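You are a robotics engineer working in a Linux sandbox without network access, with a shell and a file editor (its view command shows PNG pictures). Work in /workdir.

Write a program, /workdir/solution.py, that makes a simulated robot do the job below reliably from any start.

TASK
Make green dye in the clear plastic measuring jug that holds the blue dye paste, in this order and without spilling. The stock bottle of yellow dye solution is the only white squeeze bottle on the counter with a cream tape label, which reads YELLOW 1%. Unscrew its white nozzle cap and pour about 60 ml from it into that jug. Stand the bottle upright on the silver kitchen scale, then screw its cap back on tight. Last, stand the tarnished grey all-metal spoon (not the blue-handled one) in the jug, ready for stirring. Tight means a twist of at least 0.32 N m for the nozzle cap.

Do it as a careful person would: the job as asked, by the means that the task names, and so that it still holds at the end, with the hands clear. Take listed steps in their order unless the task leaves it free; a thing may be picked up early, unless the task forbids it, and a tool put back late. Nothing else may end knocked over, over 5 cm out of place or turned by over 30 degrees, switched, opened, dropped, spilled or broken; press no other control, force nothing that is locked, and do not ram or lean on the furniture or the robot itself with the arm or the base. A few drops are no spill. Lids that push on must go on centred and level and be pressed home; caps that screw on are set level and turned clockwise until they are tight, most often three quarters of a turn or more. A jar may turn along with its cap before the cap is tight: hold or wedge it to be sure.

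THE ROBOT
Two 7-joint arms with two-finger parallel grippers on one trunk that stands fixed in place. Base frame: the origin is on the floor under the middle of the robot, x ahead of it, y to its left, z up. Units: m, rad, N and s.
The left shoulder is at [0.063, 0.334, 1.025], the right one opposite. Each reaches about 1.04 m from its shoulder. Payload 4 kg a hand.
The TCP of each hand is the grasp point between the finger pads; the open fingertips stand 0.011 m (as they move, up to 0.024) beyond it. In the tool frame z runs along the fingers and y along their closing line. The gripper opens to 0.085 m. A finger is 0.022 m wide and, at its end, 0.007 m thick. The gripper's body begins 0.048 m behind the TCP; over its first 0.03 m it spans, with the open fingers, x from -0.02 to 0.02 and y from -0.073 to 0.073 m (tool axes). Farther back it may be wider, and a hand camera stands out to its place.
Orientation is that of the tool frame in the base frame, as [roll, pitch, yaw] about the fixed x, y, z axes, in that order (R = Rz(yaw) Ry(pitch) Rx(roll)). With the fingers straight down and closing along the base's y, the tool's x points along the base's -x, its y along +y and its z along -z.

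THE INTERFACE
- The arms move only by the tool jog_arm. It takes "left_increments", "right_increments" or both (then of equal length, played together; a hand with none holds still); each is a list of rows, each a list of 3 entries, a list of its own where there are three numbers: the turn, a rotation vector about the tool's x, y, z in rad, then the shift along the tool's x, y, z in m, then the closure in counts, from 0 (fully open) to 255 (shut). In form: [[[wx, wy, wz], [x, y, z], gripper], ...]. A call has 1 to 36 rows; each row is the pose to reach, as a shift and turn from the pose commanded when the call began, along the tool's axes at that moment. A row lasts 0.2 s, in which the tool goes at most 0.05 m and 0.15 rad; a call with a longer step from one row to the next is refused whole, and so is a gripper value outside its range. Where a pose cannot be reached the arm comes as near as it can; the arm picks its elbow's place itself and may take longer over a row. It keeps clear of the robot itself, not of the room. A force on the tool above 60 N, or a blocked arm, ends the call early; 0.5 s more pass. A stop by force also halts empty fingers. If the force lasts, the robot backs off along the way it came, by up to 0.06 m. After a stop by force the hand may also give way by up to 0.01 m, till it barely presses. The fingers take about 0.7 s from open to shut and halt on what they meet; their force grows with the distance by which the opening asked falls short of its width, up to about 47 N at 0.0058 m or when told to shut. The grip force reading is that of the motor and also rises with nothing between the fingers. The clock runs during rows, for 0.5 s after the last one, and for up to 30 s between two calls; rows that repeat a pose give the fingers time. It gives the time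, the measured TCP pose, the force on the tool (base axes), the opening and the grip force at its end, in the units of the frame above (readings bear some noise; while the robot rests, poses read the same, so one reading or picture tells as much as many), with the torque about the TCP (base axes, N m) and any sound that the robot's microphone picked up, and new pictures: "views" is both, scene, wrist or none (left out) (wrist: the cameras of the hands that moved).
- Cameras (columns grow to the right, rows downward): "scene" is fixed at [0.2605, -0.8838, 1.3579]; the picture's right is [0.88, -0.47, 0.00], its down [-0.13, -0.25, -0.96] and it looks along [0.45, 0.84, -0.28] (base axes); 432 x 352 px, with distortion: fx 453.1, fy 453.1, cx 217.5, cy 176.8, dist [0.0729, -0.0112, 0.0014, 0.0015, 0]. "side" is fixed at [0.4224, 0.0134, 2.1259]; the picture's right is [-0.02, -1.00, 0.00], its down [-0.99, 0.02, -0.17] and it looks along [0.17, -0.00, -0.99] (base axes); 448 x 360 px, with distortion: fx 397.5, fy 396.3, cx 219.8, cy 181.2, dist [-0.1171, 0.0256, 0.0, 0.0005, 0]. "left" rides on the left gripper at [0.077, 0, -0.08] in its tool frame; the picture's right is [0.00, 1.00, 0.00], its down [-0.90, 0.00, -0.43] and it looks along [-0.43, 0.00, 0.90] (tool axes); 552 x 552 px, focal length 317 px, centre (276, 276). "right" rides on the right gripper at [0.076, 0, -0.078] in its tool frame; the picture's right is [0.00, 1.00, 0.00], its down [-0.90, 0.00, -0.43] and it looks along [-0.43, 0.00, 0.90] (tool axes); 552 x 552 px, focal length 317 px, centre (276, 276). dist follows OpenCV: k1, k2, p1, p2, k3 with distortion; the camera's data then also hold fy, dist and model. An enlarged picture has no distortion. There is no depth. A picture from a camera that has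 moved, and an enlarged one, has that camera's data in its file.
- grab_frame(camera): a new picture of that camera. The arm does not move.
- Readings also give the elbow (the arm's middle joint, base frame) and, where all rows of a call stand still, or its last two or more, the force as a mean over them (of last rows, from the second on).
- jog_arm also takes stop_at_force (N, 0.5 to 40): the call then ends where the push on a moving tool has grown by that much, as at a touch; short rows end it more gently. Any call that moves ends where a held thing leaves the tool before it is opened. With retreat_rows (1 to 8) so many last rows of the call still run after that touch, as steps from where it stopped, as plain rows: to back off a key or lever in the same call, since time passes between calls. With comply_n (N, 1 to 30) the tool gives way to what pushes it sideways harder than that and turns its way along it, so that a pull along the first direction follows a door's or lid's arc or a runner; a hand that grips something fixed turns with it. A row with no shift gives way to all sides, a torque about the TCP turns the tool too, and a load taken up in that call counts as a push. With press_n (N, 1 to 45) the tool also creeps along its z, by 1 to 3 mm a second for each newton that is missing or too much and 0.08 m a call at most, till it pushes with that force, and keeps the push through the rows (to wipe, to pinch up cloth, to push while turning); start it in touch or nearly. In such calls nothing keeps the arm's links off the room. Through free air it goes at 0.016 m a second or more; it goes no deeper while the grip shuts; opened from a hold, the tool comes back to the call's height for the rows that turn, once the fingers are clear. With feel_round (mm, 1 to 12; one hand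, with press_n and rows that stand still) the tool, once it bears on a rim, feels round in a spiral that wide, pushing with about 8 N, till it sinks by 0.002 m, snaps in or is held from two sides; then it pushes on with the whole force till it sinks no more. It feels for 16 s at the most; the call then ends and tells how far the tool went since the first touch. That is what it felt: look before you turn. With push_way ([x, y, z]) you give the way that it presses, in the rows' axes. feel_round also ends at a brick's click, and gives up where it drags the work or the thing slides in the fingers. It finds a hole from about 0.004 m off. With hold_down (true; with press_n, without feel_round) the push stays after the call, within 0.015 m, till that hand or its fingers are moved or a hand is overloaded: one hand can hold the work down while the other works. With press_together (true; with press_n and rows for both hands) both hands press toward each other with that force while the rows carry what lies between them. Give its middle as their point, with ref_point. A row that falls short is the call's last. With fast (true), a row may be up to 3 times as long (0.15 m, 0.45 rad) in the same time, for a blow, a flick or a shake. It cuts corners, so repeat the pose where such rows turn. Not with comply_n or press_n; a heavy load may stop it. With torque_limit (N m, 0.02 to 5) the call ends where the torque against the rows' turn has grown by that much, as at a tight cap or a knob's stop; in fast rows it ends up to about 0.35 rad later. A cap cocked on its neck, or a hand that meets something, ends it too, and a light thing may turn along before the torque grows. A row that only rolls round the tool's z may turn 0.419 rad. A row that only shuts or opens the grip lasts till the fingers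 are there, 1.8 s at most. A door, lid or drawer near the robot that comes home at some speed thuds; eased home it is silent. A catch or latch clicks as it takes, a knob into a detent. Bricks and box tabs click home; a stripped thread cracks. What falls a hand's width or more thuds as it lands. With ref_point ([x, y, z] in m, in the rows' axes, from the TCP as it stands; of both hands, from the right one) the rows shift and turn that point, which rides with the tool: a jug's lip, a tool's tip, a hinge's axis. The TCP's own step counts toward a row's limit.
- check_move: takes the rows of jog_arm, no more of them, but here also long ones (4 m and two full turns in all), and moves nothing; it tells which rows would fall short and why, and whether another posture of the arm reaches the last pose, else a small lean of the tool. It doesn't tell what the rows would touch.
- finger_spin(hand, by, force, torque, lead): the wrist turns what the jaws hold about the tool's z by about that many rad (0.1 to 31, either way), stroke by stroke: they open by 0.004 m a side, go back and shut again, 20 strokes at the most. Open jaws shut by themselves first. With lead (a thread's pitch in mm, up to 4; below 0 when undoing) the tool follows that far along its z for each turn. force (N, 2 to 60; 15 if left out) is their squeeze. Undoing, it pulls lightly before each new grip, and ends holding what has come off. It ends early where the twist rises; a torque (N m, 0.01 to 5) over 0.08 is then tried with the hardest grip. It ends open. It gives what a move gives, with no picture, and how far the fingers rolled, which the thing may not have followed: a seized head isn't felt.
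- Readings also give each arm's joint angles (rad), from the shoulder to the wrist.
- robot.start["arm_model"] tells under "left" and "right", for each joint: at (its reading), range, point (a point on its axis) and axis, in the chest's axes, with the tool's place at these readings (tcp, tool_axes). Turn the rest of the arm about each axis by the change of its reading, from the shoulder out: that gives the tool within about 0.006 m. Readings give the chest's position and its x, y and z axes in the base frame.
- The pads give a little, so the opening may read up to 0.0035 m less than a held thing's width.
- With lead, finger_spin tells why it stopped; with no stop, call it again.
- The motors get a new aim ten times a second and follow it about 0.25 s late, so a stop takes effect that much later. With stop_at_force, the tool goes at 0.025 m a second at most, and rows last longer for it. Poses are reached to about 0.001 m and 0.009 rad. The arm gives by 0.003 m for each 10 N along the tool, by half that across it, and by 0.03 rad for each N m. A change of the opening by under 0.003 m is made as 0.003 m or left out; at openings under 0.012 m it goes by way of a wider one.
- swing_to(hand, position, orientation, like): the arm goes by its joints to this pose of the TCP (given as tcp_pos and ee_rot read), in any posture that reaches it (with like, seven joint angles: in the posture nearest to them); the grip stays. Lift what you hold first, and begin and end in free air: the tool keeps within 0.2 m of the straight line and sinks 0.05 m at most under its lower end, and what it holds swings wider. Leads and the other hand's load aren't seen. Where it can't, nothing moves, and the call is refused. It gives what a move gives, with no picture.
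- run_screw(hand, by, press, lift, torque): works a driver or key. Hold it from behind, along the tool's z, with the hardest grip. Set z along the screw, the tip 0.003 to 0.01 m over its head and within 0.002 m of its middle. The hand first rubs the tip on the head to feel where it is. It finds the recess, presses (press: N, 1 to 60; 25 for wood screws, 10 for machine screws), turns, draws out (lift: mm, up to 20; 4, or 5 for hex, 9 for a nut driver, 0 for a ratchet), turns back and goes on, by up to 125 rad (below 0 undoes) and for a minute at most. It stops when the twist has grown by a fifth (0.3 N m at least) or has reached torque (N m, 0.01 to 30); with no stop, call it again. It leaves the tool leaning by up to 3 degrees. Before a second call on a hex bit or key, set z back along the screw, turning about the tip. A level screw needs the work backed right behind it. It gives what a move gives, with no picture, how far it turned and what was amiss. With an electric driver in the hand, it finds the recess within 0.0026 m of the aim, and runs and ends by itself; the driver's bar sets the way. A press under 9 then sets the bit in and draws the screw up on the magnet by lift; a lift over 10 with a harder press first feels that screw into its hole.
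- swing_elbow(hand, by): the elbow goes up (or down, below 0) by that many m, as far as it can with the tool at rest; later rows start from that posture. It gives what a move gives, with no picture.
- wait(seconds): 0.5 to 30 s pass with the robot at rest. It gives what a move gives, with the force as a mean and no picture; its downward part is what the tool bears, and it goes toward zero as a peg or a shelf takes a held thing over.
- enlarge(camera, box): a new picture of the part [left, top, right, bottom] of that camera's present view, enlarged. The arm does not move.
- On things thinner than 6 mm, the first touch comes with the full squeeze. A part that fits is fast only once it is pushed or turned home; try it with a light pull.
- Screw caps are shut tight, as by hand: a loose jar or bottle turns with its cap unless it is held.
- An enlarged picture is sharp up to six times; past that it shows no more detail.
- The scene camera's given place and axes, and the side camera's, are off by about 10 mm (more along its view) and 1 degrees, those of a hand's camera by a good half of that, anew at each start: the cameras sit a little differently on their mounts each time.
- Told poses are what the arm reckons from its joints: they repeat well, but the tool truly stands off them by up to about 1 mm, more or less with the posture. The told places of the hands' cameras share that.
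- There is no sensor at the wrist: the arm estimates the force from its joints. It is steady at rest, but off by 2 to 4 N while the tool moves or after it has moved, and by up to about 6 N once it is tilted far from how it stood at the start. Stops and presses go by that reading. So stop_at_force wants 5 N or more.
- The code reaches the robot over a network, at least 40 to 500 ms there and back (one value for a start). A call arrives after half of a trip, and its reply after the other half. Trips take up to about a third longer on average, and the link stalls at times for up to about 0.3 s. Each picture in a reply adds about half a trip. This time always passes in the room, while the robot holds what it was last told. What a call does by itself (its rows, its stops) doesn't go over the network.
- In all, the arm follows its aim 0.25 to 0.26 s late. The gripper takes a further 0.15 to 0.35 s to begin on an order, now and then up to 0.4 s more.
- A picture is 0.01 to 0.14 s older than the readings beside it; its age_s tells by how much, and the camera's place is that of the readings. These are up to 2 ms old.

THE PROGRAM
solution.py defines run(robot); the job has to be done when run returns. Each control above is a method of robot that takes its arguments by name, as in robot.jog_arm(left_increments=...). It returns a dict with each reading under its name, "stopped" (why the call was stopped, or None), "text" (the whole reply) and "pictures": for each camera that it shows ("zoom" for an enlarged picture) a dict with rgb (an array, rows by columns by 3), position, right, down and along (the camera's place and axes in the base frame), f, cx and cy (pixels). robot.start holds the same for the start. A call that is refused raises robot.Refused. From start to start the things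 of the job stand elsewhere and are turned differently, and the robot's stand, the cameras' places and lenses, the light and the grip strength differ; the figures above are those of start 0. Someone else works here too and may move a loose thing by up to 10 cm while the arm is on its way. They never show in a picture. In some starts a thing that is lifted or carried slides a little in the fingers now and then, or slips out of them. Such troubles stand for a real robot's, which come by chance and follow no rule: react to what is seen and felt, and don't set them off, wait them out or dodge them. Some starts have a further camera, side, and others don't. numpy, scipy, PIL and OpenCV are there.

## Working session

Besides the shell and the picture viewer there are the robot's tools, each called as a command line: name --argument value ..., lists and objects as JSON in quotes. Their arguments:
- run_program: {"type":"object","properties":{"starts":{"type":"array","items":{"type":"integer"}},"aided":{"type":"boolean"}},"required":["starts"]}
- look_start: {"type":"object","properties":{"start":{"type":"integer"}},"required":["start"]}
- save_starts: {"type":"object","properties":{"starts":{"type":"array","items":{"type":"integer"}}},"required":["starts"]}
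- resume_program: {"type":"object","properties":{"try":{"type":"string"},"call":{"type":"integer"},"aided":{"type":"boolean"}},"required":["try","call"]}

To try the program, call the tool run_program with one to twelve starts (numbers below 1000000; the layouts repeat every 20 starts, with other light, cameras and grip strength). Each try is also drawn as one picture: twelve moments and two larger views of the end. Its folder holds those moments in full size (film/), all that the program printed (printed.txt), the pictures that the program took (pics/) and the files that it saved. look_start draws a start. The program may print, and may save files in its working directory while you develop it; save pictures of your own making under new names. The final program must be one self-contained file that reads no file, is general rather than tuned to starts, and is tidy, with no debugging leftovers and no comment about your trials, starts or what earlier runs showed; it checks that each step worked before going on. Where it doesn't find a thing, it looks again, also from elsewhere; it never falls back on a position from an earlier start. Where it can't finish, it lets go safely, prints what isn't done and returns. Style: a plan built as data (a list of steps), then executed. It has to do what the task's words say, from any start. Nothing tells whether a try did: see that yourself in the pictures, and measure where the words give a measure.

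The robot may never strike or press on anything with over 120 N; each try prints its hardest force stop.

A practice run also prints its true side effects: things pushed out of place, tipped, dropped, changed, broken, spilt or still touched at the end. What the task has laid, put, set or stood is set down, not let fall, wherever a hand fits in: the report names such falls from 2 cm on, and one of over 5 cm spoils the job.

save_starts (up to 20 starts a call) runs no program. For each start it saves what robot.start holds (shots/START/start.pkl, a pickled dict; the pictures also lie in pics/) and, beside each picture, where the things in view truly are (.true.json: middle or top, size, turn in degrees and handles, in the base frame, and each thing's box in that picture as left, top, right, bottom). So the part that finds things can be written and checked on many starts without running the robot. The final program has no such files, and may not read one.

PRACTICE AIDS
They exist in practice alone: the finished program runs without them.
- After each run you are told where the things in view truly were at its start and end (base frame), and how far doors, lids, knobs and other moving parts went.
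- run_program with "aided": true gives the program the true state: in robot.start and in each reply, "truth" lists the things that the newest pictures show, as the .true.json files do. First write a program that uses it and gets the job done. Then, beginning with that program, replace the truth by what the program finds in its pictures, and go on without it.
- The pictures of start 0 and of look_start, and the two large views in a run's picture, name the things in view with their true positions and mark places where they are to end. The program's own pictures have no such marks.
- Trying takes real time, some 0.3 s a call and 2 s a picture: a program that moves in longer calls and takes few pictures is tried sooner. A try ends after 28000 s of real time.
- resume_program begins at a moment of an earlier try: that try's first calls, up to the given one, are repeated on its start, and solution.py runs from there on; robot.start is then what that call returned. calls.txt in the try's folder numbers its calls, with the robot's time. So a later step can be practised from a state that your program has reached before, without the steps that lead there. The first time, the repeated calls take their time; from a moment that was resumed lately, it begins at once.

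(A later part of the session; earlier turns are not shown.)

run_program --starts '[101,202,303,404,506,607,708,809,910,1011,1112,1219]'

```text
start 101: the program ran to its end; ended at 410 s after 178 calls; force stops 0; side effects: none; picture: runs/021_start101/film.png
truly, at the start (base frame, m): dye stock bottle middle [0.77, -0.11, 0.981], turned -79.0 degrees; plastic measuring jug middle [0.665, 0.039, 0.956], turned -149.0 degrees; kitchen scale pan top [0.748, -0.3, 0.918], turned -90.0 degrees; tarnished spoon middle [0.66, 0.428, 0.904], turned -90.0 degrees; mixing jug top [0.65, 0.03, 0.904], turned -149.0 degrees
truly, at the end (base frame, m): dye stock bottle middle [0.739, -0.302, 0.999], turned -137.0 degrees; plastic measuring jug middle [0.665, 0.039, 0.956], turned -149.0 degrees; kitchen scale pan top [0.748, -0.3, 0.918], turned -90.0 degrees; tarnished spoon middle [0.654, 0.008, 0.979], turned 107.0 degrees; mixing jug top [0.65, 0.03, 0.904], turned -149.0 degrees; nozzle cap middle [0.739, -0.302, 1.086], turned -36.0 degrees; kitchen scale tare button middle [0.644, -0.355, 0.919], slid to -0.0 (shut 0.0, open 0.002); ringed tablespoon measure middle [0.698, 0.094, 0.905], turned 166.0 degrees; blue-handled spoon middle [0.662, 0.255, 0.906], turned 73.0 degrees; kitchen scale middle [0.73, -0.3, 0.909], turned -90.0 degrees; teaspoon measure middle [0.732, 0.115, 0.902], turned 97.0 degrees; spoon ring middle [0.753, 0.092, 0.912], turned to -0.0 degrees (shut -40.0, open 40.0); eighth-teaspoon measure middle [0.803, 0.11, 0.903], turned to -0.0 degrees (shut -70.0, open 70.0); half-teaspoon measure middle [0.811, 0.037, 0.902], turned 40.0 degrees
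truly, parts that move: kitchen scale tare button slides from 0 (shut) to 2 (open) mm: -0 at the start, -0 to -0 on the way, -0 at the end; dial turns from 0 (shut) to 355 (open) degrees: 0 at the start, 0 to 0 on the way, 0 at the end; spoon ring turns from -40 (shut) to 40 (open) degrees: -0 at the start, -0 to -0 on the way, -0 at the end; eighth-teaspoon measure turns from -70 (shut) to 70 (open) degrees: -0 at the start, -0 to -0 on the way, -0 at the end
find the bottle, jug, scale and spoon
take hold of the stock bottle
unscrew its cap
pour 60 ml into the jug
the bottle held 130 ml and now holds 73 ml
stand the bottle on the scale
screw its cap on tight
let go of the bottle
pick up the grey spoon
stand the spoon in the jug
take the hands clear
done, with about 58 ml poured

start 202: the program ran to its end; ended at 369 s after 163 calls; force stops 0; side effects: none; picture: runs/021_start202/film.png
truly, at the start (base frame, m): dye stock bottle middle [0.761, -0.251, 0.981], turned 115.0 degrees; plastic measuring jug middle [0.665, -0.061, 0.956], turned -149.0 degrees; kitchen scale pan top [0.748, -0.4, 0.918], turned -90.0 degrees; tarnished spoon middle [0.659, 0.404, 0.904], turned 89.0 degrees; mixing jug top [0.65, -0.07, 0.904], turned -149.0 degrees
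truly, at the end (base frame, m): dye stock bottle middle [0.737, -0.399, 0.999], turned 79.0 degrees; plastic measuring jug middle [0.665, -0.061, 0.956], turned -149.0 degrees; kitchen scale pan top [0.748, -0.4, 0.918], turned -90.0 degrees; tarnished spoon middle [0.655, -0.091, 0.979], turned 104.0 degrees; mixing jug top [0.65, -0.07, 0.904], turned -149.0 degrees; nozzle cap middle [0.737, -0.399, 1.086], turned 129.0 degrees; blue-handled spoon middle [0.662, 0.155, 0.906], turned 73.0 degrees; kitchen scale tare button middle [0.644, -0.455, 0.919], slid to -0.0 (shut 0.0, open 0.002); ringed tablespoon measure middle [0.698, -0.006, 0.905], turned 166.0 degrees; teaspoon measure middle [0.732, 0.015, 0.902], turned 97.0 degrees; kitchen scale middle [0.73, -0.4, 0.909], turned -90.0 degrees; spoon ring middle [0.753, -0.008, 0.912], turned to -0.0 degrees (shut -40.0, open 40.0); eighth-teaspoon measure middle [0.803, 0.01, 0.903], turned to -0.0 degrees (shut -70.0, open 70.0); glass measuring cup middle [0.794, 0.312, 0.943], turned -50.0 degrees
truly, parts that move: dial turns from 0 (shut) to 355 (open) degrees: 0 at the start, 0 to 0 on the way, 0 at the end; kitchen scale tare button slides from 0 (shut) to 2 (open) mm: -0 at the start, -0 to -0 on the way, -0 at the end; eighth-teaspoon measure turns from -70 (shut) to 70 (open) degrees: -0 at the start, -0 to -0 on the way, -0 at the end; spoon ring turns from -40 (shut) to 40 (open) degrees: -0 at the start, -0 to -0 on the way, -0 at the end
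find the bottle, jug, scale and spoon
take hold of the stock bottle
unscrew its cap
pour 60 ml into the jug
the bottle held 148 ml and now holds 90 ml
stand the bottle on the scale
screw its cap on tight
let go of the bottle
pick up the grey spoon
stand the spoon in the jug
take the hands clear
done, with about 58 ml poured

start 303: the program ran to its end; ended at 380 s after 165 calls; force stops 0; side effects: none; picture: runs/021_start303/film.png
truly, at the start (base frame, m): dye stock bottle middle [0.592, -0.205, 0.981], turned 165.0 degrees; plastic measuring jug middle [0.565, -0.011, 0.956], turned -149.0 degrees; kitchen scale pan top [0.648, -0.35, 0.918], turned -90.0 degrees; tarnished spoon middle [0.56, 0.378, 0.904], turned -90.0 degrees; mixing jug top [0.55, -0.02, 0.904], turned -149.0 degrees; nozzle cap middle [0.592, -0.205, 1.068], turned 165.0 degrees; ringed tablespoon measure middle [0.598, 0.044, 0.905], turned 166.0 degrees; blue-handled spoon middle [0.562, 0.205, 0.906], turned 73.0 degrees; teaspoon measure middle [0.632, 0.065, 0.902], turned 97.0 degrees; kitchen scale tare button middle [0.544, -0.405, 0.919], slid to -0.0 (shut 0.0, open 0.002)
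truly, at the end (base frame, m): dye stock bottle middle [0.639, -0.353, 0.999], turned 124.0 degrees; plastic measuring jug middle [0.565, -0.011, 0.956], turned -149.0 degrees; kitchen scale pan top [0.648, -0.35, 0.918], turned -90.0 degrees; tarnished spoon middle [0.555, -0.041, 0.979], turned 105.0 degrees; mixing jug top [0.55, -0.02, 0.904], turned -149.0 degrees; nozzle cap middle [0.639, -0.353, 1.086], turned 173.0 degrees; ringed tablespoon measure middle [0.598, 0.044, 0.905], turned 166.0 degrees; blue-handled spoon middle [0.562, 0.205, 0.906], turned 73.0 degrees; teaspoon measure middle [0.632, 0.065, 0.902], turned 97.0 degrees; spoon ring middle [0.653, 0.042, 0.912], turned to -0.0 degrees (shut -40.0, open 40.0); kitchen scale tare button middle [0.544, -0.405, 0.919], slid to -0.0 (shut 0.0, open 0.002); eighth-teaspoon measure middle [0.703, 0.06, 0.903], turned to -0.0 degrees (shut -70.0, open 70.0); kitchen scale middle [0.63, -0.35, 0.909], turned -90.0 degrees; half-teaspoon measure middle [0.711, -0.013, 0.902], turned 40.0 degrees; squeeze bottle middle [0.801, 0.181, 0.981], turned -70.0 degrees; glass measuring cup middle [0.694, 0.362, 0.943], turned -50.0 degrees
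truly, parts that move: kitchen scale tare button slides from 0 (shut) to 2 (open) mm: -0 at the start, -0 to -0 on the way, -0 at the end; dial turns from 0 (shut) to 355 (open) degrees: 0 at the start, 0 to 0 on the way, 0 at the end; spoon ring turns from -40 (shut) to 40 (open) degrees: -0 at the start, -0 to -0 on the way, -0 at the end; eighth-teaspoon measure turns from -70 (shut) to 70 (open) degrees: -0 at the start, -0 to -0 on the way, -0 at the end
find the bottle, jug, scale and spoon
take hold of the stock bottle
unscrew its cap
pour 60 ml into the jug
the bottle held 152 ml and now holds 91 ml
stand the bottle on the scale
screw its cap on tight
let go of the bottle
pick up the grey spoon
stand the spoon in the jug
take the hands clear
done, with about 62 ml poured

start 404: the program ran to its end; ended at 360 s after 171 calls; force stops 0; side effects: none; picture: runs/021_start404/film.png
truly, at the start (base frame, m): dye stock bottle middle [0.59, -0.154, 0.981], turned 150.0 degrees; plastic measuring jug middle [0.565, -0.011, 0.956], turned -149.0 degrees; kitchen scale pan top [0.648, -0.35, 0.918], turned -90.0 degrees; tarnished spoon middle [0.526, 0.515, 0.904], turned -94.0 degrees; mixing jug top [0.55, -0.02, 0.904], turned -149.0 degrees; nozzle cap middle [0.59, -0.154, 1.068], turned 150.0 degrees; blue-handled spoon middle [0.562, 0.205, 0.906], turned 73.0 degrees; ringed tablespoon measure middle [0.598, 0.044, 0.905], turned 166.0 degrees; teaspoon measure middle [0.632, 0.065, 0.902], turned 97.0 degrees; kitchen scale tare button middle [0.544, -0.405, 0.919], slid to -0.0 (shut 0.0, open 0.002)
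truly, at the end (base frame, m): dye stock bottle middle [0.636, -0.348, 0.999], turned 92.0 degrees; plastic measuring jug middle [0.565, -0.011, 0.956], turned -149.0 degrees; kitchen scale pan top [0.648, -0.35, 0.918], turned -90.0 degrees; tarnished spoon middle [0.555, -0.042, 0.979], turned 105.0 degrees; mixing jug top [0.55, -0.02, 0.904], turned -149.0 degrees; nozzle cap middle [0.636, -0.348, 1.086], turned 162.0 degrees; ringed tablespoon measure middle [0.598, 0.044, 0.905], turned 166.0 degrees; blue-handled spoon middle [0.562, 0.205, 0.906], turned 73.0 degrees; teaspoon measure middle [0.632, 0.065, 0.902], turned 97.0 degrees; spoon ring middle [0.653, 0.042, 0.912], turned to -0.0 degrees (shut -40.0, open 40.0); kitchen scale tare button middle [0.544, -0.405, 0.919], slid to -0.0 (shut 0.0, open 0.002); eighth-teaspoon measure middle [0.703, 0.06, 0.903], turned to -0.0 degrees (shut -70.0, open 70.0); kitchen scale middle [0.63, -0.35, 0.909], turned -90.0 degrees; half-teaspoon measure middle [0.711, -0.013, 0.902], turned 40.0 degrees; squeeze bottle middle [0.801, 0.181, 0.981], turned -70.0 degrees; glass measuring cup middle [0.694, 0.362, 0.943], turned -50.0 degrees
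truly, parts that move: kitchen scale tare button slides from 0 (shut) to 2 (open) mm: -0 at the start, -0 to -0 on the way, -0 at the end; dial turns from 0 (shut) to 355 (open) degrees: 0 at the start, 0 to 0 on the way, 0 at the end; spoon ring turns from -40 (shut) to 40 (open) degrees: -0 at the start, -0 to -0 on the way, -0 at the end; eighth-teaspoon measure turns from -70 (shut) to 70 (open) degrees: -0 at the start, -0 to -0 on the way, -0 at the end
find the bottle, jug, scale and spoon
take hold of the stock bottle
unscrew its cap
pour 60 ml into the jug
the bottle held 140 ml and now holds 78 ml
stand the bottle on the scale
screw its cap on tight
let go of the bottle
pick up the grey spoon
stand the spoon in the jug
take the hands clear
done, with about 61 ml poured

start 506: the program ran to its end; ended at 380 s after 163 calls; force stops 0; side effects: none; picture: runs/021_start506/film.png
truly, at the start (base frame, m): dye stock bottle middle [0.674, -0.155, 0.981], turned -23.0 degrees; plastic measuring jug middle [0.615, 0.039, 0.956], turned -149.0 degrees; kitchen scale pan top [0.698, -0.3, 0.918], turned -90.0 degrees; tarnished spoon middle [0.61, 0.428, 0.904], turned -90.0 degrees; mixing jug top [0.6, 0.03, 0.904], turned -149.0 degrees; nozzle cap middle [0.674, -0.155, 1.068], turned -23.0 degrees; blue-handled spoon middle [0.612, 0.255, 0.906], turned 73.0 degrees; ringed tablespoon measure middle [0.648, 0.094, 0.905], turned 166.0 degrees; kitchen scale tare button middle [0.594, -0.355, 0.919], slid to -0.0 (shut 0.0, open 0.002)
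truly, at the end (base frame, m): dye stock bottle middle [0.688, -0.299, 0.999], turned -57.0 degrees; plastic measuring jug middle [0.615, 0.039, 0.956], turned -149.0 degrees; kitchen scale pan top [0.698, -0.3, 0.918], turned -90.0 degrees; tarnished spoon middle [0.606, 0.009, 0.979], turned 103.0 degrees; mixing jug top [0.6, 0.03, 0.904], turned -149.0 degrees; nozzle cap middle [0.688, -0.299, 1.086], turned -6.0 degrees; ringed tablespoon measure middle [0.648, 0.094, 0.905], turned 166.0 degrees; kitchen scale tare button middle [0.594, -0.355, 0.919], slid to -0.0 (shut 0.0, open 0.002); blue-handled spoon middle [0.612, 0.255, 0.906], turned 73.0 degrees; teaspoon measure middle [0.682, 0.115, 0.902], turned 97.0 degrees; spoon ring middle [0.703, 0.092, 0.912], turned to -0.0 degrees (shut -40.0, open 40.0); kitchen scale middle [0.68, -0.3, 0.909], turned -90.0 degrees; eighth-teaspoon measure middle [0.753, 0.11, 0.903], turned to -0.0 degrees (shut -70.0, open 70.0); half-teaspoon measure middle [0.761, 0.037, 0.902], turned 40.0 degrees; squeeze bottle middle [0.851, 0.231, 0.981], turned -70.0 degrees
truly, parts that move: kitchen scale tare button slides from 0 (shut) to 2 (open) mm: -0 at the start, -0 to -0 on the way, -0 at the end; dial turns from 0 (shut) to 355 (open) degrees: 0 at the start, 0 to 0 on the way, 0 at the end; spoon ring turns from -40 (shut) to 40 (open) degrees: -0 at the start, -0 to -0 on the way, -0 at the end; eighth-teaspoon measure turns from -70 (shut) to 70 (open) degrees: -0 at the start, -0 to -0 on the way, -0 at the end
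find the bottle, jug, scale and spoon
take hold of the stock bottle
unscrew its cap
pour 60 ml into the jug
the bottle held 166 ml and now holds 104 ml
stand the bottle on the scale
screw its cap on tight
let go of the bottle
pick up the grey spoon
stand the spoon in the jug
take the hands clear
done, with about 62 ml poured

start 607: the program ran to its end; ended at 335 s after 163 calls; force stops 0; side effects: none; picture: runs/021_start607/film.png
truly, at the start (base frame, m): dye stock bottle middle [0.583, -0.156, 0.981], turned -46.0 degrees; plastic measuring jug middle [0.615, -0.011, 0.956], turned -149.0 degrees; kitchen scale pan top [0.698, -0.35, 0.918], turned -90.0 degrees; tarnished spoon middle [0.61, 0.378, 0.904], turned -90.0 degrees; mixing jug top [0.6, -0.02, 0.904], turned -149.0 degrees; nozzle cap middle [0.583, -0.156, 1.068], turned -46.0 degrees; blue-handled spoon middle [0.612, 0.205, 0.906], turned 73.0 degrees; ringed tablespoon measure middle [0.648, 0.044, 0.905], turned 166.0 degrees; teaspoon measure middle [0.682, 0.065, 0.902], turned 97.0 degrees
truly, at the end (base frame, m): dye stock bottle middle [0.689, -0.35, 0.999], turned -85.0 degrees; plastic measuring jug middle [0.615, -0.011, 0.956], turned -149.0 degrees; kitchen scale pan top [0.698, -0.35, 0.918], turned -90.0 degrees; tarnished spoon middle [0.605, -0.041, 0.979], turned 104.0 degrees; mixing jug top [0.6, -0.02, 0.904], turned -149.0 degrees; nozzle cap middle [0.689, -0.35, 1.086], turned -34.0 degrees; ringed tablespoon measure middle [0.648, 0.044, 0.905], turned 166.0 degrees; blue-handled spoon middle [0.612, 0.205, 0.906], turned 73.0 degrees; kitchen scale tare button middle [0.594, -0.405, 0.919], slid to -0.0 (shut 0.0, open 0.002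); teaspoon measure middle [0.682, 0.065, 0.902], turned 97.0 degrees; spoon ring middle [0.703, 0.042, 0.912], turned to -0.0 degrees (shut -40.0, open 40.0); kitchen scale middle [0.68, -0.35, 0.909], turned -90.0 degrees; eighth-teaspoon measure middle [0.753, 0.06, 0.903], turned to -0.0 degrees (shut -70.0, open 70.0); half-teaspoon measure middle [0.761, -0.013, 0.902], turned 40.0 degrees; squeeze bottle middle [0.851, 0.181, 0.981], turned -70.0 degrees; glass measuring cup middle [0.744, 0.362, 0.943], turned -50.0 degrees
truly, parts that move: kitchen scale tare button slides from 0 (shut) to 2 (open) mm: -0 at the start, -0 to -0 on the way, -0 at the end; dial turns from 0 (shut) to 355 (open) degrees: 0 at the start, 0 to 0 on the way, 0 at the end; spoon ring turns from -40 (shut) to 40 (open) degrees: -0 at the start, -0 to -0 on the way, -0 at the end; eighth-teaspoon measure turns from -70 (shut) to 70 (open) degrees: -0 at the start, -0 to -0 on the way, -0 at the end
find the bottle, jug, scale and spoon
take hold of the stock bottle
unscrew its cap
pour 60 ml into the jug
the bottle held 150 ml and now holds 92 ml
stand the bottle on the scale
screw its cap on tight
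let go of the bottle
pick up the grey spoon
stand the spoon in the jug
take the hands clear
done, with about 58 ml poured

start 708: the program ran to its end; ended at 340 s after 163 calls; force stops 0; side effects: none; picture: runs/021_start708/film.png
truly, at the start (base frame, m): dye stock bottle middle [0.741, -0.2, 0.981], turned -177.0 degrees; plastic measuring jug middle [0.665, -0.011, 0.956], turned -149.0 degrees; kitchen scale pan top [0.748, -0.35, 0.918], turned -90.0 degrees; tarnished spoon middle [0.646, 0.448, 0.904], turned 80.0 degrees; mixing jug top [0.65, -0.02, 0.904], turned -149.0 degrees; nozzle cap middle [0.741, -0.2, 1.068], turned -177.0 degrees; blue-handled spoon middle [0.662, 0.205, 0.906], turned 73.0 degrees; ringed tablespoon measure middle [0.698, 0.044, 0.905], turned 166.0 degrees
truly, at the end (base frame, m): dye stock bottle middle [0.742, -0.352, 0.999], turned 152.0 degrees; plastic measuring jug middle [0.665, -0.011, 0.956], turned -149.0 degrees; kitchen scale pan top [0.748, -0.35, 0.918], turned -90.0 degrees; tarnished spoon middle [0.656, -0.041, 0.979], turned 103.0 degrees; mixing jug top [0.65, -0.02, 0.904], turned -149.0 degrees; nozzle cap middle [0.742, -0.352, 1.086], turned -163.0 degrees; blue-handled spoon middle [0.662, 0.205, 0.906], turned 73.0 degrees; ringed tablespoon measure middle [0.698, 0.044, 0.905], turned 166.0 degrees; kitchen scale tare button middle [0.644, -0.405, 0.919], slid to -0.0 (shut 0.0, open 0.002); teaspoon measure middle [0.732, 0.065, 0.902], turned 97.0 degrees; kitchen scale middle [0.73, -0.35, 0.909], turned -90.0 degrees; spoon ring middle [0.753, 0.042, 0.912], turned to -0.0 degrees (shut -40.0, open 40.0); eighth-teaspoon measure middle [0.803, 0.06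, 0.903], turned to -0.0 degrees (shut -70.0, open 70.0); half-teaspoon measure middle [0.811, -0.013, 0.902], turned 40.0 degrees
truly, parts that move: kitchen scale tare button slides from 0 (shut) to 2 (open) mm: -0 at the start, -0 to -0 on the way, -0 at the end; dial turns from 0 (shut) to 355 (open) degrees: 0 at the start, 0 to 0 on the way, 0 at the end; eighth-teaspoon measure turns from -70 (shut) to 70 (open) degrees: -0 at the start, -0 to -0 on the way, -0 at the end; spoon ring turns from -40 (shut) to 40 (open) degrees: -0 at the start, -0 to -0 on the way, -0 at the end
find the bottle, jug, scale and spoon
take hold of the stock bottle
unscrew its cap
pour 60 ml into the jug
the bottle held 176 ml and now holds 118 ml
stand the bottle on the scale
screw its cap on tight
let go of the bottle
pick up the grey spoon
stand the spoon in the jug
take the hands clear
done, with about 58 ml poured

start 809: the program ran to its end; ended at 389 s after 163 calls; force stops 0; side effects: none; picture: runs/021_start809/film.png
truly, at the start (base frame, m): dye stock bottle middle [0.586, -0.207, 0.981], turned -16.0 degrees; plastic measuring jug middle [0.615, -0.011, 0.956], turned -149.0 degrees; kitchen scale pan top [0.698, -0.35, 0.918], turned -90.0 degrees; tarnished spoon middle [0.592, 0.442, 0.904], turned -85.0 degrees; mixing jug top [0.6, -0.02, 0.904], turned -149.0 degrees; nozzle cap middle [0.586, -0.207, 1.068], turned -16.0 degrees; ringed tablespoon measure middle [0.648, 0.044, 0.905], turned 166.0 degrees; blue-handled spoon middle [0.612, 0.205, 0.906], turned 73.0 degrees; teaspoon measure middle [0.682, 0.065, 0.902], turned 97.0 degrees
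truly, at the end (base frame, m): dye stock bottle middle [0.689, -0.35, 0.999], turned -57.0 degrees; plastic measuring jug middle [0.615, -0.011, 0.956], turned -149.0 degrees; kitchen scale pan top [0.698, -0.35, 0.918], turned -90.0 degrees; tarnished spoon middle [0.605, -0.041, 0.979], turned 104.0 degrees; mixing jug top [0.6, -0.02, 0.904], turned -149.0 degrees; nozzle cap middle [0.689, -0.35, 1.086], turned -13.0 degrees; ringed tablespoon measure middle [0.648, 0.044, 0.905], turned 166.0 degrees; blue-handled spoon middle [0.612, 0.205, 0.906], turned 73.0 degrees; kitchen scale tare button middle [0.594, -0.405, 0.919], slid to -0.0 (shut 0.0, open 0.002); teaspoon measure middle [0.682, 0.065, 0.902], turned 97.0 degrees; spoon ring middle [0.703, 0.042, 0.912], turned to -0.0 degrees (shut -40.0, open 40.0); kitchen scale middle [0.68, -0.35, 0.909], turned -90.0 degrees; eighth-teaspoon measure middle [0.753, 0.06, 0.903], turned to -0.0 degrees (shut -70.0, open 70.0); half-teaspoon measure middle [0.761, -0.013, 0.902], turned 40.0 degrees; squeeze bottle middle [0.851, 0.181, 0.981], turned -70.0 degrees; glass measuring cup middle [0.744, 0.362, 0.943], turned -50.0 degrees
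truly, parts that move: kitchen scale tare button slides from 0 (shut) to 2 (open) mm: -0 at the start, -0 to -0 on the way, -0 at the end; dial turns from 0 (shut) to 355 (open) degrees: 0 at the start, 0 to 0 on the way, 0 at the end; spoon ring turns from -40 (shut) to 40 (open) degrees: -0 at the start, -0 to -0 on the way, -0 at the end; eighth-teaspoon measure turns from -70 (shut) to 70 (open) degrees: -0 at the start, -0 to -0 on the way, -0 at the end
find the bottle, jug, scale and spoon
take hold of the stock bottle
unscrew its cap
pour 60 ml into the jug
the bottle held 132 ml and now holds 70 ml
stand the bottle on the scale
screw its cap on tight
let go of the bottle
pick up the grey spoon
stand the spoon in the jug
take the hands clear
done, with about 62 ml poured

start 910: the program ran to its end; ended at 366 s after 163 calls; force stops 0; side effects: none; picture: runs/021_start910/film.png
truly, at the start (base frame, m): dye stock bottle middle [0.66, -0.105, 0.981], turned 6.0 degrees; plastic measuring jug middle [0.665, 0.039, 0.956], turned -149.0 degrees; kitchen scale pan top [0.748, -0.3, 0.918], turned -90.0 degrees; tarnished spoon middle [0.644, 0.469, 0.904], turned -63.0 degrees; mixing jug top [0.65, 0.03, 0.904], turned -149.0 degrees; nozzle cap middle [0.66, -0.105, 1.068], turned 6.0 degrees; ringed tablespoon measure middle [0.698, 0.094, 0.905], turned 166.0 degrees
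truly, at the end (base frame, m): dye stock bottle middle [0.737, -0.302, 0.999], turned -58.0 degrees; plastic measuring jug middle [0.665, 0.039, 0.956], turned -149.0 degrees; kitchen scale pan top [0.748, -0.3, 0.918], turned -90.0 degrees; tarnished spoon middle [0.655, 0.008, 0.979], turned 106.0 degrees; mixing jug top [0.65, 0.03, 0.904], turned -149.0 degrees; nozzle cap middle [0.737, -0.302, 1.086], turned 1.0 degrees; kitchen scale tare button middle [0.644, -0.355, 0.919], slid to -0.0 (shut 0.0, open 0.002); ringed tablespoon measure middle [0.698, 0.094, 0.905], turned 166.0 degrees; blue-handled spoon middle [0.662, 0.255, 0.906], turned 73.0 degrees; kitchen scale middle [0.73, -0.3, 0.909], turned -90.0 degrees; teaspoon measure middle [0.732, 0.115, 0.902], turned 97.0 degrees; spoon ring middle [0.753, 0.092, 0.912], turned to -0.0 degrees (shut -40.0, open 40.0); eighth-teaspoon measure middle [0.803, 0.11, 0.903], turned to -0.0 degrees (shut -70.0, open 70.0); half-teaspoon measure middle [0.811, 0.037, 0.902], turned 40.0 degrees
truly, parts that move: kitchen scale tare button slides from 0 (shut) to 2 (open) mm: -0 at the start, -0 to -0 on the way, -0 at the end; dial turns from 0 (shut) to 355 (open) degrees: 0 at the start, 0 to 0 on the way, 0 at the end; eighth-teaspoon measure turns from -70 (shut) to 70 (open) degrees: -0 at the start, -0 to -0 on the way, -0 at the end; spoon ring turns from -40 (shut) to 40 (open) degrees: -0 at the start, -0 to -0 on the way, -0 at the end
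find the bottle, jug, scale and spoon
take hold of the stock bottle
unscrew its cap
pour 60 ml into the jug
the bottle held 130 ml and now holds 70 ml
stand the bottle on the scale
screw its cap on tight
let go of the bottle
pick up the grey spoon
stand the spoon in the jug
take the hands clear
done, with about 60 ml poured

start 1011: the program ran to its end; ended at 370 s after 169 calls; force stops 0; side effects: none; picture: runs/021_start1011/film.png
truly, at the start (base frame, m): dye stock bottle middle [0.588, -0.154, 0.981], turned 143.0 degrees; plastic measuring jug middle [0.615, -0.011, 0.956], turned -149.0 degrees; kitchen scale pan top [0.698, -0.35, 0.918], turned -90.0 degrees; tarnished spoon middle [0.61, 0.378, 0.904], turned -90.0 degrees; mixing jug top [0.6, -0.02, 0.904], turned -149.0 degrees; nozzle cap middle [0.588, -0.154, 1.068], turned 143.0 degrees; blue-handled spoon middle [0.612, 0.205, 0.906], turned 73.0 degrees; ringed tablespoon measure middle [0.648, 0.044, 0.905], turned 166.0 degrees
truly, at the end (base frame, m): dye stock bottle middle [0.689, -0.352, 0.999], turned 62.0 degrees; plastic measuring jug middle [0.615, -0.011, 0.956], turned -149.0 degrees; kitchen scale pan top [0.698, -0.35, 0.918], turned -90.0 degrees; tarnished spoon middle [0.605, -0.041, 0.979], turned 104.0 degrees; mixing jug top [0.6, -0.02, 0.904], turned -149.0 degrees; nozzle cap middle [0.689, -0.352, 1.086], turned 142.0 degrees; ringed tablespoon measure middle [0.648, 0.044, 0.905], turned 166.0 degrees; blue-handled spoon middle [0.612, 0.205, 0.906], turned 73.0 degrees; kitchen scale tare button middle [0.594, -0.405, 0.919], slid to -0.0 (shut 0.0, open 0.002); teaspoon measure middle [0.682, 0.065, 0.902], turned 97.0 degrees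; spoon ring middle [0.703, 0.042, 0.912], turned to -0.0 degrees (shut -40.0, open 40.0); kitchen scale middle [0.68, -0.35, 0.909], turned -90.0 degrees; eighth-teaspoon measure middle [0.753, 0.06, 0.903], turned to -0.0 degrees (shut -70.0, open 70.0); half-teaspoon measure middle [0.761, -0.013, 0.902], turned 40.0 degrees; squeeze bottle middle [0.851, 0.181, 0.981], turned -70.0 degrees; glass measuring cup middle [0.744, 0.362, 0.943], turned -50.0 degrees
truly, parts that move: kitchen scale tare button slides from 0 (shut) to 2 (open) mm: -0 at the start, -0 to -0 on the way, -0 at the end; dial turns from 0 (shut) to 355 (open) degrees: 0 at the start, 0 to 0 on the way, 0 at the end; spoon ring turns from -40 (shut) to 40 (open) degrees: -0 at the start, -0 to -0 on the way, -0 at the end; eighth-teaspoon measure turns from -70 (shut) to 70 (open) degrees: -0 at the start, -0 to -0 on the way, -0 at the end; top tool chest drawer slides from 0 (shut) to 475 (open) mm: 0 at the start, 0 to 0 on the way, 0 at the end
find the bottle, jug, scale and spoon
take hold of the stock bottle
unscrew its cap
pour 60 ml into the jug
the bottle held 132 ml and now holds 76 ml
stand the bottle on the scale
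screw its cap on tight
let go of the bottle
pick up the grey spoon
stand the spoon in the jug
take the hands clear
done, with about 56 ml poured

start 1112: the program ran to its end; ended at 364 s after 163 calls; force stops 0; side effects: none; picture: runs/021_start1112/film.png
truly, at the start (base frame, m): dye stock bottle middle [0.67, -0.195, 0.981], turned -20.0 degrees; plastic measuring jug middle [0.615, -0.011, 0.956], turned -149.0 degrees; kitchen scale pan top [0.698, -0.35, 0.918], turned -90.0 degrees; tarnished spoon middle [0.61, 0.378, 0.904], turned -90.0 degrees; mixing jug top [0.6, -0.02, 0.904], turned -149.0 degrees; nozzle cap middle [0.67, -0.195, 1.068], turned -20.0 degrees; blue-handled spoon middle [0.612, 0.205, 0.906], turned 73.0 degrees; ringed tablespoon measure middle [0.648, 0.044, 0.905], turned 166.0 degrees
truly, at the end (base frame, m): dye stock bottle middle [0.69, -0.351, 0.999], turned -58.0 degrees; plastic measuring jug middle [0.615, -0.011, 0.956], turned -149.0 degrees; kitchen scale pan top [0.698, -0.35, 0.918], turned -90.0 degrees; tarnished spoon middle [0.605, -0.041, 0.979], turned 105.0 degrees; mixing jug top [0.6, -0.02, 0.904], turned -149.0 degrees; nozzle cap middle [0.69, -0.351, 1.086], turned -9.0 degrees; ringed tablespoon measure middle [0.648, 0.044, 0.905], turned 166.0 degrees; blue-handled spoon middle [0.612, 0.205, 0.906], turned 73.0 degrees; kitchen scale tare button middle [0.594, -0.405, 0.919], slid to -0.0 (shut 0.0, open 0.002); teaspoon measure middle [0.682, 0.065, 0.902], turned 97.0 degrees; spoon ring middle [0.703, 0.042, 0.912], turned to -0.0 degrees (shut -40.0, open 40.0); kitchen scale middle [0.68, -0.35, 0.909], turned -90.0 degrees; eighth-teaspoon measure middle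 [0.753, 0.06, 0.903], turned to -0.0 degrees (shut -70.0, open 70.0); half-teaspoon measure middle [0.761, -0.013, 0.902], turned 40.0 degrees; squeeze bottle middle [0.851, 0.181, 0.981], turned -70.0 degrees; glass measuring cup middle [0.744, 0.362, 0.943], turned -50.0 degrees
truly, parts that move: kitchen scale tare button slides from 0 (shut) to 2 (open) mm: -0 at the start, -0 to -0 on the way, -0 at the end; dial turns from 0 (shut) to 355 (open) degrees: 0 at the start, 0 to 0 on the way, 0 at the end; spoon ring turns from -40 (shut) to 40 (open) degrees: -0 at the start, -0 to -0 on the way, -0 at the end; eighth-teaspoon measure turns from -70 (shut) to 70 (open) degrees: -0 at the start, -0 to -0 on the way, -0 at the end
find the bottle, jug, scale and spoon
take hold of the stock bottle
unscrew its cap
pour 60 ml into the jug
the bottle held 149 ml and now holds 92 ml
stand the bottle on the scale
screw its cap on tight
let go of the bottle
pick up the grey spoon
stand the spoon in the jug
take the hands clear
done, with about 56 ml poured

start 1219: the program ran to its end; ended at 346 s after 163 calls; force stops 0; side effects: none; picture: runs/021_start1219/film.png
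truly, at the start (base frame, m): dye stock bottle middle [0.745, -0.202, 0.981], turned 91.0 degrees; plastic measuring jug middle [0.665, -0.061, 0.956], turned -149.0 degrees; kitchen scale pan top [0.748, -0.4, 0.918], turned -90.0 degrees; tarnished spoon middle [0.66, 0.328, 0.904], turned -90.0 degrees; mixing jug top [0.65, -0.07, 0.904], turned -149.0 degrees; blue-handled spoon middle [0.662, 0.155, 0.906], turned 73.0 degrees
truly, at the end (base frame, m): dye stock bottle middle [0.738, -0.401, 0.999], turned 33.0 degrees; plastic measuring jug middle [0.665, -0.061, 0.956], turned -149.0 degrees; kitchen scale pan top [0.748, -0.4, 0.918], turned -90.0 degrees; tarnished spoon middle [0.655, -0.091, 0.979], turned 104.0 degrees; mixing jug top [0.65, -0.07, 0.904], turned -149.0 degrees; nozzle cap middle [0.738, -0.401, 1.086], turned 102.0 degrees; blue-handled spoon middle [0.662, 0.155, 0.906], turned 73.0 degrees; kitchen scale tare button middle [0.644, -0.455, 0.919], slid to -0.0 (shut 0.0, open 0.002); ringed tablespoon measure middle [0.698, -0.006, 0.905], turned 166.0 degrees; teaspoon measure middle [0.732, 0.015, 0.902], turned 97.0 degrees; kitchen scale middle [0.73, -0.4, 0.909], turned -90.0 degrees; spoon ring middle [0.753, -0.008, 0.912], turned to -0.0 degrees (shut -40.0, open 40.0); eighth-teaspoon measure middle [0.803, 0.01, 0.903], turned to -0.0 degrees (shut -70.0, open 70.0)
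truly, parts that move: dial turns from 0 (shut) to 355 (open) degrees: 0 at the start, 0 to 0 on the way, 0 at the end; kitchen scale tare button slides from 0 (shut) to 2 (open) mm: -0 at the start, -0 to -0 on the way, -0 at the end; eighth-teaspoon measure turns from -70 (shut) to 70 (open) degrees: -0 at the start, -0 to -0 on the way, -0 at the end; spoon ring turns from -40 (shut) to 40 (open) degrees: -0 at the start, -0 to -0 on the way, -0 at the end
find the bottle, jug, scale and spoon
take hold of the stock bottle
unscrew its cap
pour 60 ml into the jug
the bottle held 170 ml and now holds 108 ml
stand the bottle on the scale
screw its cap on tight
let go of the bottle
pick up the grey spoon
stand the spoon in the jug
take the hands clear
done, with about 63 ml poured
```

```bash
cd /workdir/runs; ls 021_start101; ls 021_start101/pics | head -80 | tr '\n' ' '; echo; cut -c1-200 021_start101/calls.txt | sed -n '20,140p'
```

```text
calls.txt
film
film.png
pics
printed.txt
solution.py
000_left.json 000_left.png 000_right.json 000_right.png 000_scene.json 000_scene.png 000_side.json 000_side.png 002_right.json 002_right.png 005_right.json 005_right.png 008_left.json 008_left.png 011_left.json 011_left.png 014_left.json 014_left.png 016_left.json 016_left.png 019_left.json 019_left.png 022_right.json 022_right.png 024_right.json 024_right.png 027_right.json 027_right.png 033_left.json 033_left.png 035_left.json 035_left.png 039_left.json 039_left.png 043_right.json 043_right.png 091_right.json 091_right.png 094_left.json 094_left.png 098_left.json 098_left.png 100_left.json 100_left.png 103_right.json 103_right.png 106_left.json 106_left.png 108_left.json 108_left.png 109_right.json 109_right.png 116_left.json 116_left.png 118_right.json 118_right.png 120_left.json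 120_left.png 123_left.json 123_left.png 124_right.json 124_right.png 126_left.json 126_left.png 132_left.json 132_left.png 135_left.json 135_left.png 138_right.json 138_right.png 143_left.json 143_left.png 169_left.json 169_left.png 176_left.json 176_left.png 180_left.json 180_left.png 182_left.json 182_left.png 
20 61.5 s grab_frame
21 80.6 s swing_to
22 88.7 s swing_to
23 90.6 s jog_arm
24 91.0 s grab_frame
25 92.6 s jog_arm
26 92.9 s grab_frame
27 95.0 s jog_arm
28 97.3 s jog_arm
29 97.7 s grab_frame
30 105.2 s swing_to
31 106.9 s jog_arm
32 107.3 s grab_frame
33 108.9 s jog_arm
34 110.9 s jog_arm
35 113.8 s jog_arm
36 115.2 s jog_arm
37 117.6 s jog_arm
38 118.7 s jog_arm
39 120.9 s jog_arm
40 123.8 s jog_arm
41 125.3 s jog_arm
42 127.9 s jog_arm
43 129.0 s jog_arm
44 131.0 s jog_arm
45 133.8 s jog_arm
46 135.2 s jog_arm
47 137.8 s jog_arm
48 138.8 s jog_arm
49 140.8 s jog_arm
50 143.7 s jog_arm
51 145.4 s jog_arm
52 147.8 s jog_arm
53 148.9 s jog_arm
54 150.8 s jog_arm
55 153.7 s jog_arm
56 155.3 s jog_arm
57 157.8 s jog_arm
58 158.8 s jog_arm
59 161.0 s jog_arm
60 163.8 s jog_arm
61 165.3 s jog_arm
62 167.8 s jog_arm
63 168.9 s jog_arm
64 170.6 s jog_arm
65 173.5 s jog_arm
66 174.9 s jog_arm
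67 177.6 s jog_arm
68 178.6 s jog_arm
69 180.8 s jog_arm
70 183.6 s jog_arm
71 183.9 s grab_frame
72 185.8 s jog_arm
73 188.5 s jog_arm
74 188.8 s grab_frame
75 193.3 s swing_to
76 195.8 s jog_arm
77 196.1 s grab_frame
78 200.5 s jog_arm
79 200.8 s grab_frame
80 203.9 s swing_to
81 204.2 s grab_frame
82 205.4 s jog_arm
83 208.3 s wait
84 208.6 s grab_frame
85 214.0 s jog_arm
86 214.3 s grab_frame
87 215.6 s grab_frame
88 216.9 s jog_arm
89 224.7 s jog_arm
90 231.4 s jog_arm
91 234.2 s wait
92 234.6 s grab_frame
93 237.6 s swing_to
94 238.0 s grab_frame
95 239.3 s jog_arm
96 239.6 s grab_frame
97 245.9 s jog_arm
98 246.3 s grab_frame
99 247.4 s grab_frame
100 250.2 s jog_arm
101 250.5 s grab_frame
102 252.8 s jog_arm
103 255.0 s jog_arm
104 256.6 s jog_arm
105 259.1 s wait
106 259.4 s grab_frame
107 261.4 s jog_arm
108 263.5 s jog_arm
109 263.9 s grab_frame
110 268.1 s swing_to
111 269.8 s jog_arm
112 270.1 s grab_frame
113 272.9 s jog_arm
114 275.1 s jog_arm
115 277.5 s jog_arm
116 277.9 s grab_frame
117 280.5 s jog_arm
118 282.0 s jog_arm
119 285.4 s jog_arm
120 286.6 s jog_arm
121 288.7 s jog_arm
122 292.6 s jog_arm
123 294.0 s jog_arm
124 297.4 s jog_arm
125 298.4 s jog_arm
126 300.1 s jog_arm
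127 303.9 s jog_arm
128 305.6 s jog_arm
129 308.9 s jog_arm
130 309.9 s jog_arm
131 311.6 s jog_arm
132 315.4 s jog_arm
133 316.9 s jog_arm
134 320.1 s jog_arm
135 321.1 s jog_arm
136 323.3 s jog_arm
137 328.8 s jog_arm
138 332.2 s jog_arm
139 332.5 s grab_frame
140 334.1 s jog_arm
```

View /workdir/runs/021_start101/film.png

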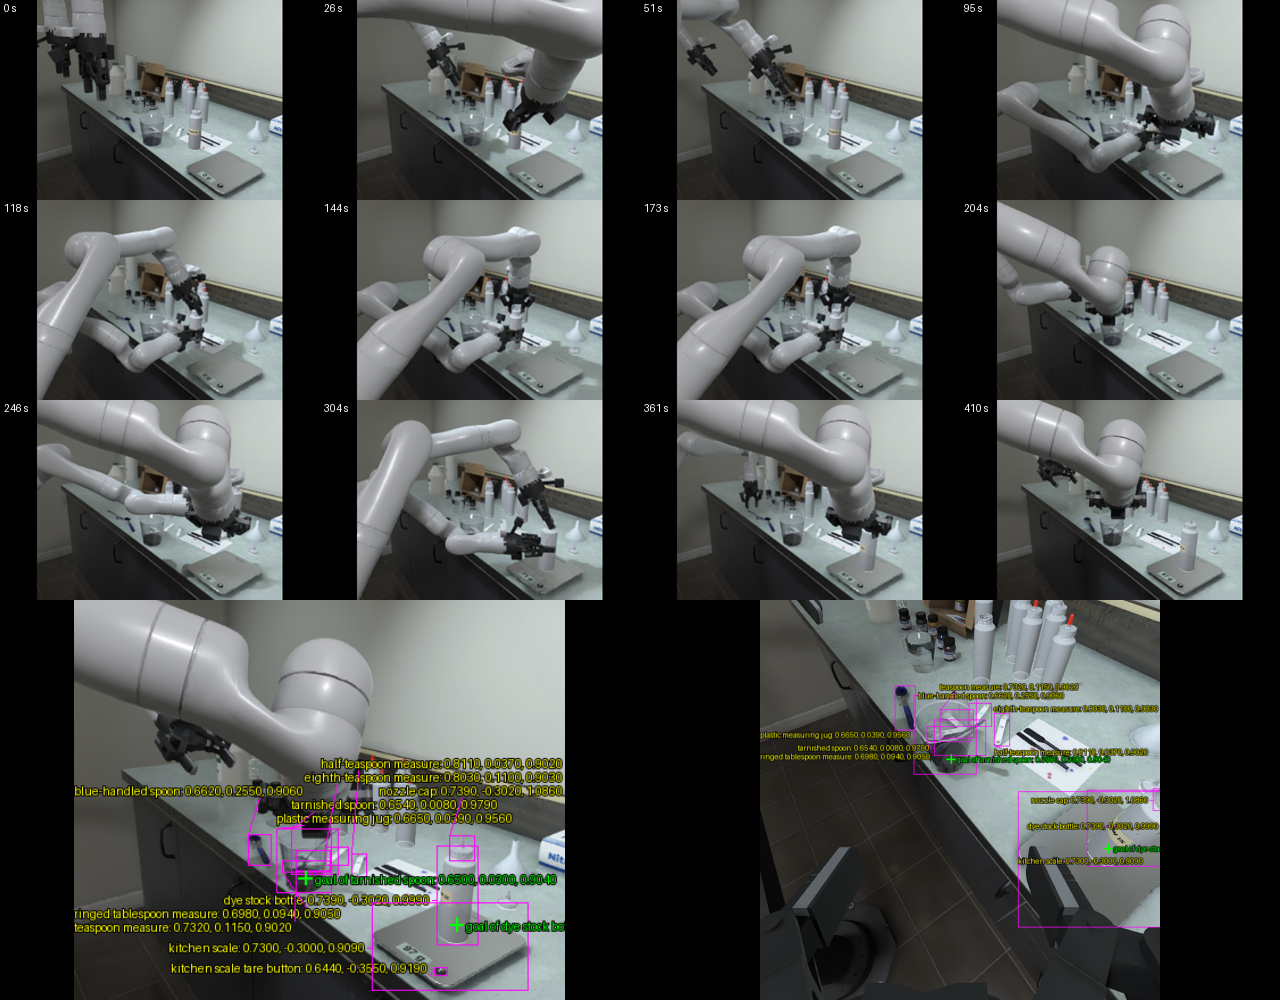

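```bash
cd /workdir/runs; for s in 202 303 404 1011; do echo "$s: $(awk '{printf "%s", substr($4,1,1)}' 021_start$s/calls.txt)"; done; for s in 202 303 404 1011; do echo "$s: $(awk '{printf "%s ", $1":"substr($4,1,1)int($2)}' 021_start$s/calls.txt | cut -c1-2000)"; done | cut -c1-1900
```

```text
202: sgsgsgsgsgsgsgsgsgsgssjgjgjjgsjgjjjjjjjjjjjjjjjjjjjjjjjgjjgsjgjgsgjwgjggjjjwgsgjgjggjgjjjwgjjgsjgjjjgjjjjjjjjjjjjjjjjjjjjjjgjjsjjgjsjgjgjjjjjsgsjgggjggjggjjjggjjjj
303: sgsgsgsgsgsgsgsgsgsgssjgjgjjgssjgjjjjjjjjjjjjjjjjjjjjjjjgjjgsjgjgsgjwgjggjjjwgsgjgjggjgjjjwgjjgsjgjjjgjjjjjjjjjjjjjjjjjjjjjjgjjsjjgjsjgjgjjjjjsgsjgggjggjggjjjggjjjj
404: sgsgsgsgsgsgsgsgsgsgsgssjgjgjjgsjgjjjjjjjjjjjjjjjjjjjjjjjgjjgsjgjgsgjwgjggjjjwgsgjgjggjgjjjwgjjgsjgjjjgjjjjjjjjjjjjjjjjjjjjjjjjjjjjgjjsjjgjsjgjgjjjjjsgsjgggjggjggjjjggjjjj
1011: sgsgsgsgsgsgsgsgsgsgssjgjgjjgsjgjjjjjjjjjjjjjjjjjjjjjjjgjjgsjgjgsgjwgjggjjjwgsgjgjggjgjjjwgjjgsjgjjjgjjjjjjjjjjjjjjjjjjjjjjjjjjjjgjjsjjgjsjgjgjjjjjsgsjgggjggjggjjjggjjjj
202: 1:s6 2:g6 3:s9 4:g9 5:s22 6:g22 7:s27 8:g27 9:s33 10:g33 11:s35 12:g36 13:s39 14:g39 15:s51 16:g51 17:s55 18:g55 19:s60 20:g60 21:s79 22:s86 23:j88 24:g88 25:j90 26:g90 27:j92 28:j94 29:g94 30:s103 31:j105 32:g105 33:j106 34:j108 35:j112 36:j113 37:j117 38:j118 39:j120 40:j123 41:j125 42:j128 43:j129 44:j131 45:j135 46:j136 47:j140 48:j141 49:j143 50:j146 51:j148 52:j151 53:j152 54:j154 55:j158 56:g158 57:j160 58:j162 59:g163 60:s167 61:j169 62:g169 63:j174 64:g174 65:s177 66:g177 67:j178 68:w181 69:g181 70:j186 71:g186 72:g187 73:j189 74:j196 75:j203 76:w205 77:g206 78:s208 79:g208 80:j209 81:g210 82:j216 83:g216 84:g217 85:j220 86:g220 87:j222 88:j225 89:j226 90:w228 91:g229 92:j230 93:j232 94:g232 95:s236 96:j238 97:g238 98:j240 99:j242 100:j245 101:g245 102:j247 103:j249 104:j252 105:j253 106:j255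 107:j259 108:j261 109:j264 110:j265 111:j267 112:j271 113:j272 114:j276 115:j277 116:j279 117:j282 118:j284 119:j287 120:j288 121:j290 122:j298 123:j299 124:g299 125:j301 126:j303 127:s310 128:j312 129:j313 130:g313 131:j315 132:s323 133:j325 134:g325 135:j326 136:g327 137:j328 138:j330 139:j332 140:j333 141:j337 142:s340 143:g340 144:s344 145:j346 146:g347 147:g347 148:g347 149:j350 150:g351 151:g351 152:j353 153:g353 154:g354 155:j356 156:j358 157:j360 158:g360 159:g360 160:j362 161:j365 162:j367 163:j369 
303: 1:s4 2:g4 3:s7 4:g7 5:s19 6:g20 7:s25 8:g25 9:s31 10:g31 11:s34 12:g34 13:s37 14:g37 15:s49 16:g49 17:s53 18:g54 19:s59 20:g59 21:s78 22:s86 23:j88 24:g88 25:j90 26:g90 27:j92 28:j95 29:g95 30:s101 31:s106 32:j108 33:g108 34:j110 35:j112 36:j115 37:j117 38:j120 39:j121 40:j123 41:j127 42:j128 43:j132 44:j133 45:j135 46:j138 47:j140 48:j143 49:j144 50:j146 51:j150 52:j151 53:j155 54:j156 55:j158 56:j161 57:g162 58:j164 59:j166 60:g166 61:s169 62:j172 63:g172 64:j176 65:g177 66:s180 67:g180 68:j181 69:w184 70:g184 71:j189 72:g189 73:g190 74:j192 75:j199 76:j206 77:w209 78:g209 79:s212 80:g212 81:j213 82:g213 83:j219 84:g220 85:g221 86:j224 87:g224 88:j226 89:j228 90:j230 91:w233 92:g233 93:j235 94:j237 95:g237 96:s240 97:j242 98:g242 99:j245 100:j247 101:j249 102:g249 103:j252 104:j254 105:j257 106:j258 107:j260 108:j264 109:j265 110:j268 111:j269 112:j271 113:j275 114:j276 115:j280 116:j281 117:j283 118:j286 119:j288 120:j291 121:j292 122:j294 123:j300 124:j304 125:g304 126:j306 127:j308 128:s316 129:j317 130:j319 131:g319 132:j321 133:s329 134:j331 135:g331 136:j333 137:g333 138:j335 139:j337 140:j339 141:j340 142:j344 143:s346 144:g346 145:s356 146:j358 147:g358 148:g359 149:g359 150:j362 151:g362 152:g362 153:j365 154:g365 155:g365 156:j368 157:j369 158:j371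 159:g372 160:g372 161:j374 162:j376 163:j378 164:j379 
404: 1:s3 2:g4 3:s6 4:g6 5:s19 6:g19 7:s24 8:g24 9:s29 10:g30 11:s32 12:g32 13:s35 14:g35 15:s47 16:g47 17:s51 18:g51 19:s56 20:g56 21:s74 22:g74 23:s79 24:s87 25:j89 26:g89 27:j90 28:g91 29:j92 30:j94 31:g95 32:s104 33:j105 34:g106 35:j107 36:j108 37:j112 38:j113 39:j117 40:j117 41:j119 42:j123 43:j124 44:j128 45:j128 46:j130 47:j134 48:j135 49:j139 50:j139 51:j141 52:j145 53:j146 54:j149 55:j150 56:j152 57:j156 58:g156 59:j157 60:j160 61:g160 62:s163 63:j166 64:g166 65:j170 66:g170 67:s172 68:g173 69:j173 70:w176 71:g176 72:j181 73:g181 74:g182 75:j183 76:j191 77:j197 78:w200 79:g200 80:s203 81:g203 82:j204 83:g204 84:j210 85:g210 86:g211 87:j214 88:g214 89:j216 90:j218 91:j219 92:w221 93:g221 94:j223 95:j225 96:g225 97:s229 98:j230 99:g230 100:j233 101:j235 102:j237 103:g237 104:j239 105:j241 106:j244 107:j245 108:j247 109:j250 110:j252 111:j255 112:j255 113:j257 114:j261 115:j262 116:j266 117:j266 118:j268 119:j271 120:j273 121:j276 122:j277 123:j278 124:j283 125:j286 126:j287 127:j289 128:j290 129:j292 130:j293 131:j295 132:g295 133:j297 134:j299 135:s304 136:j305 137:j307 138:g307 139:j309 140:s317 141:j319 142:g319 143:j320 144:g320 145:j322 146:j324 147:j325 148:j327 149:j330 150:s332 151:g332 152:s340 153:j342 154:g342 155:g342 156:g343 157:j345 158:g345 159:g345 160:j347 161:g348 162:g348 163:j350 164:j351 165:j353 166:g353 167:g354 168:j356 169:j357 170:j358 171:j360 
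1011: 1:s4 2:g4 3:s7 4:g7 5:s19 6:g19 7:s25 8:g25 9:s30 10:g30 11:s33 12:g33 13:s36 14:g36 15:s48 16:g48 17:s52 18:g52 19:s57 20:g57 21:s75 22:s86 23:j87 24:g88 25:j89 26:g89 27:j91 28:j93 29:g93 30:s103 31:j104 32:g105 33:j106 34:j108 35:j112 36:j113 37:j117 38:j118 39:j119 40:j123 41:j124 42:j128 43:j129 44:j131 45:j134 46:j136 47:j139 48:j140 49:j141 50:j145 51:j146 52:j150 53:j150 54:j152 55:j156 56:g156 57:j158 58:j161 59:g161 60:s165 61:j167 62:g167 63:j171 64:g171 65:s174 66:g174 67:j175 68:w178 69:g178 70:j183 71:g183 72:g184 73:j185 74:j193 75:j199 76:w202 77:g202 78:s205 79:g206 80:j207 81:g207 82:j213 83:g213 84:g214 85:j217 86:g217 87:j219 88:j221 89:j223 90:w225 91:g225 92:j227 93:j229 94:g229 95:s233 96:j235 97:g235 98:j237 99:j239 100:j242 101:g242 102:j244 103:j246 104:j249 105:j250 106:j252 107:j256 108:j257 109:j260 110:j261 111:j263 112:j266 113:j268 114:j271 115:j272 116:j273 117:j277 118:j279 119:j282 120:j283 121:j284 122:j290 123:j294 124:j295 125:j298 126:j299 127:j301 128:j302 129:j303 130:g304 131:j305 132:j307 133:s310 134:j312 135:j314 136:g314 137:j316 138:s324 139:j326 140:g326 141:j327 142:g327 143:j329 144:j331 145:j332 146:j334 147:j337 148:s339 149:g339 150:s349 151:j351 152:g351 153:g351 154:g352 155:j354 156:g354 157:g354 158:j356 159:g357 160:g357 161:j359 162:j361 163:j363 164:g363 165:g363 166:j365 167:j367 168:j368 169:j370 
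```

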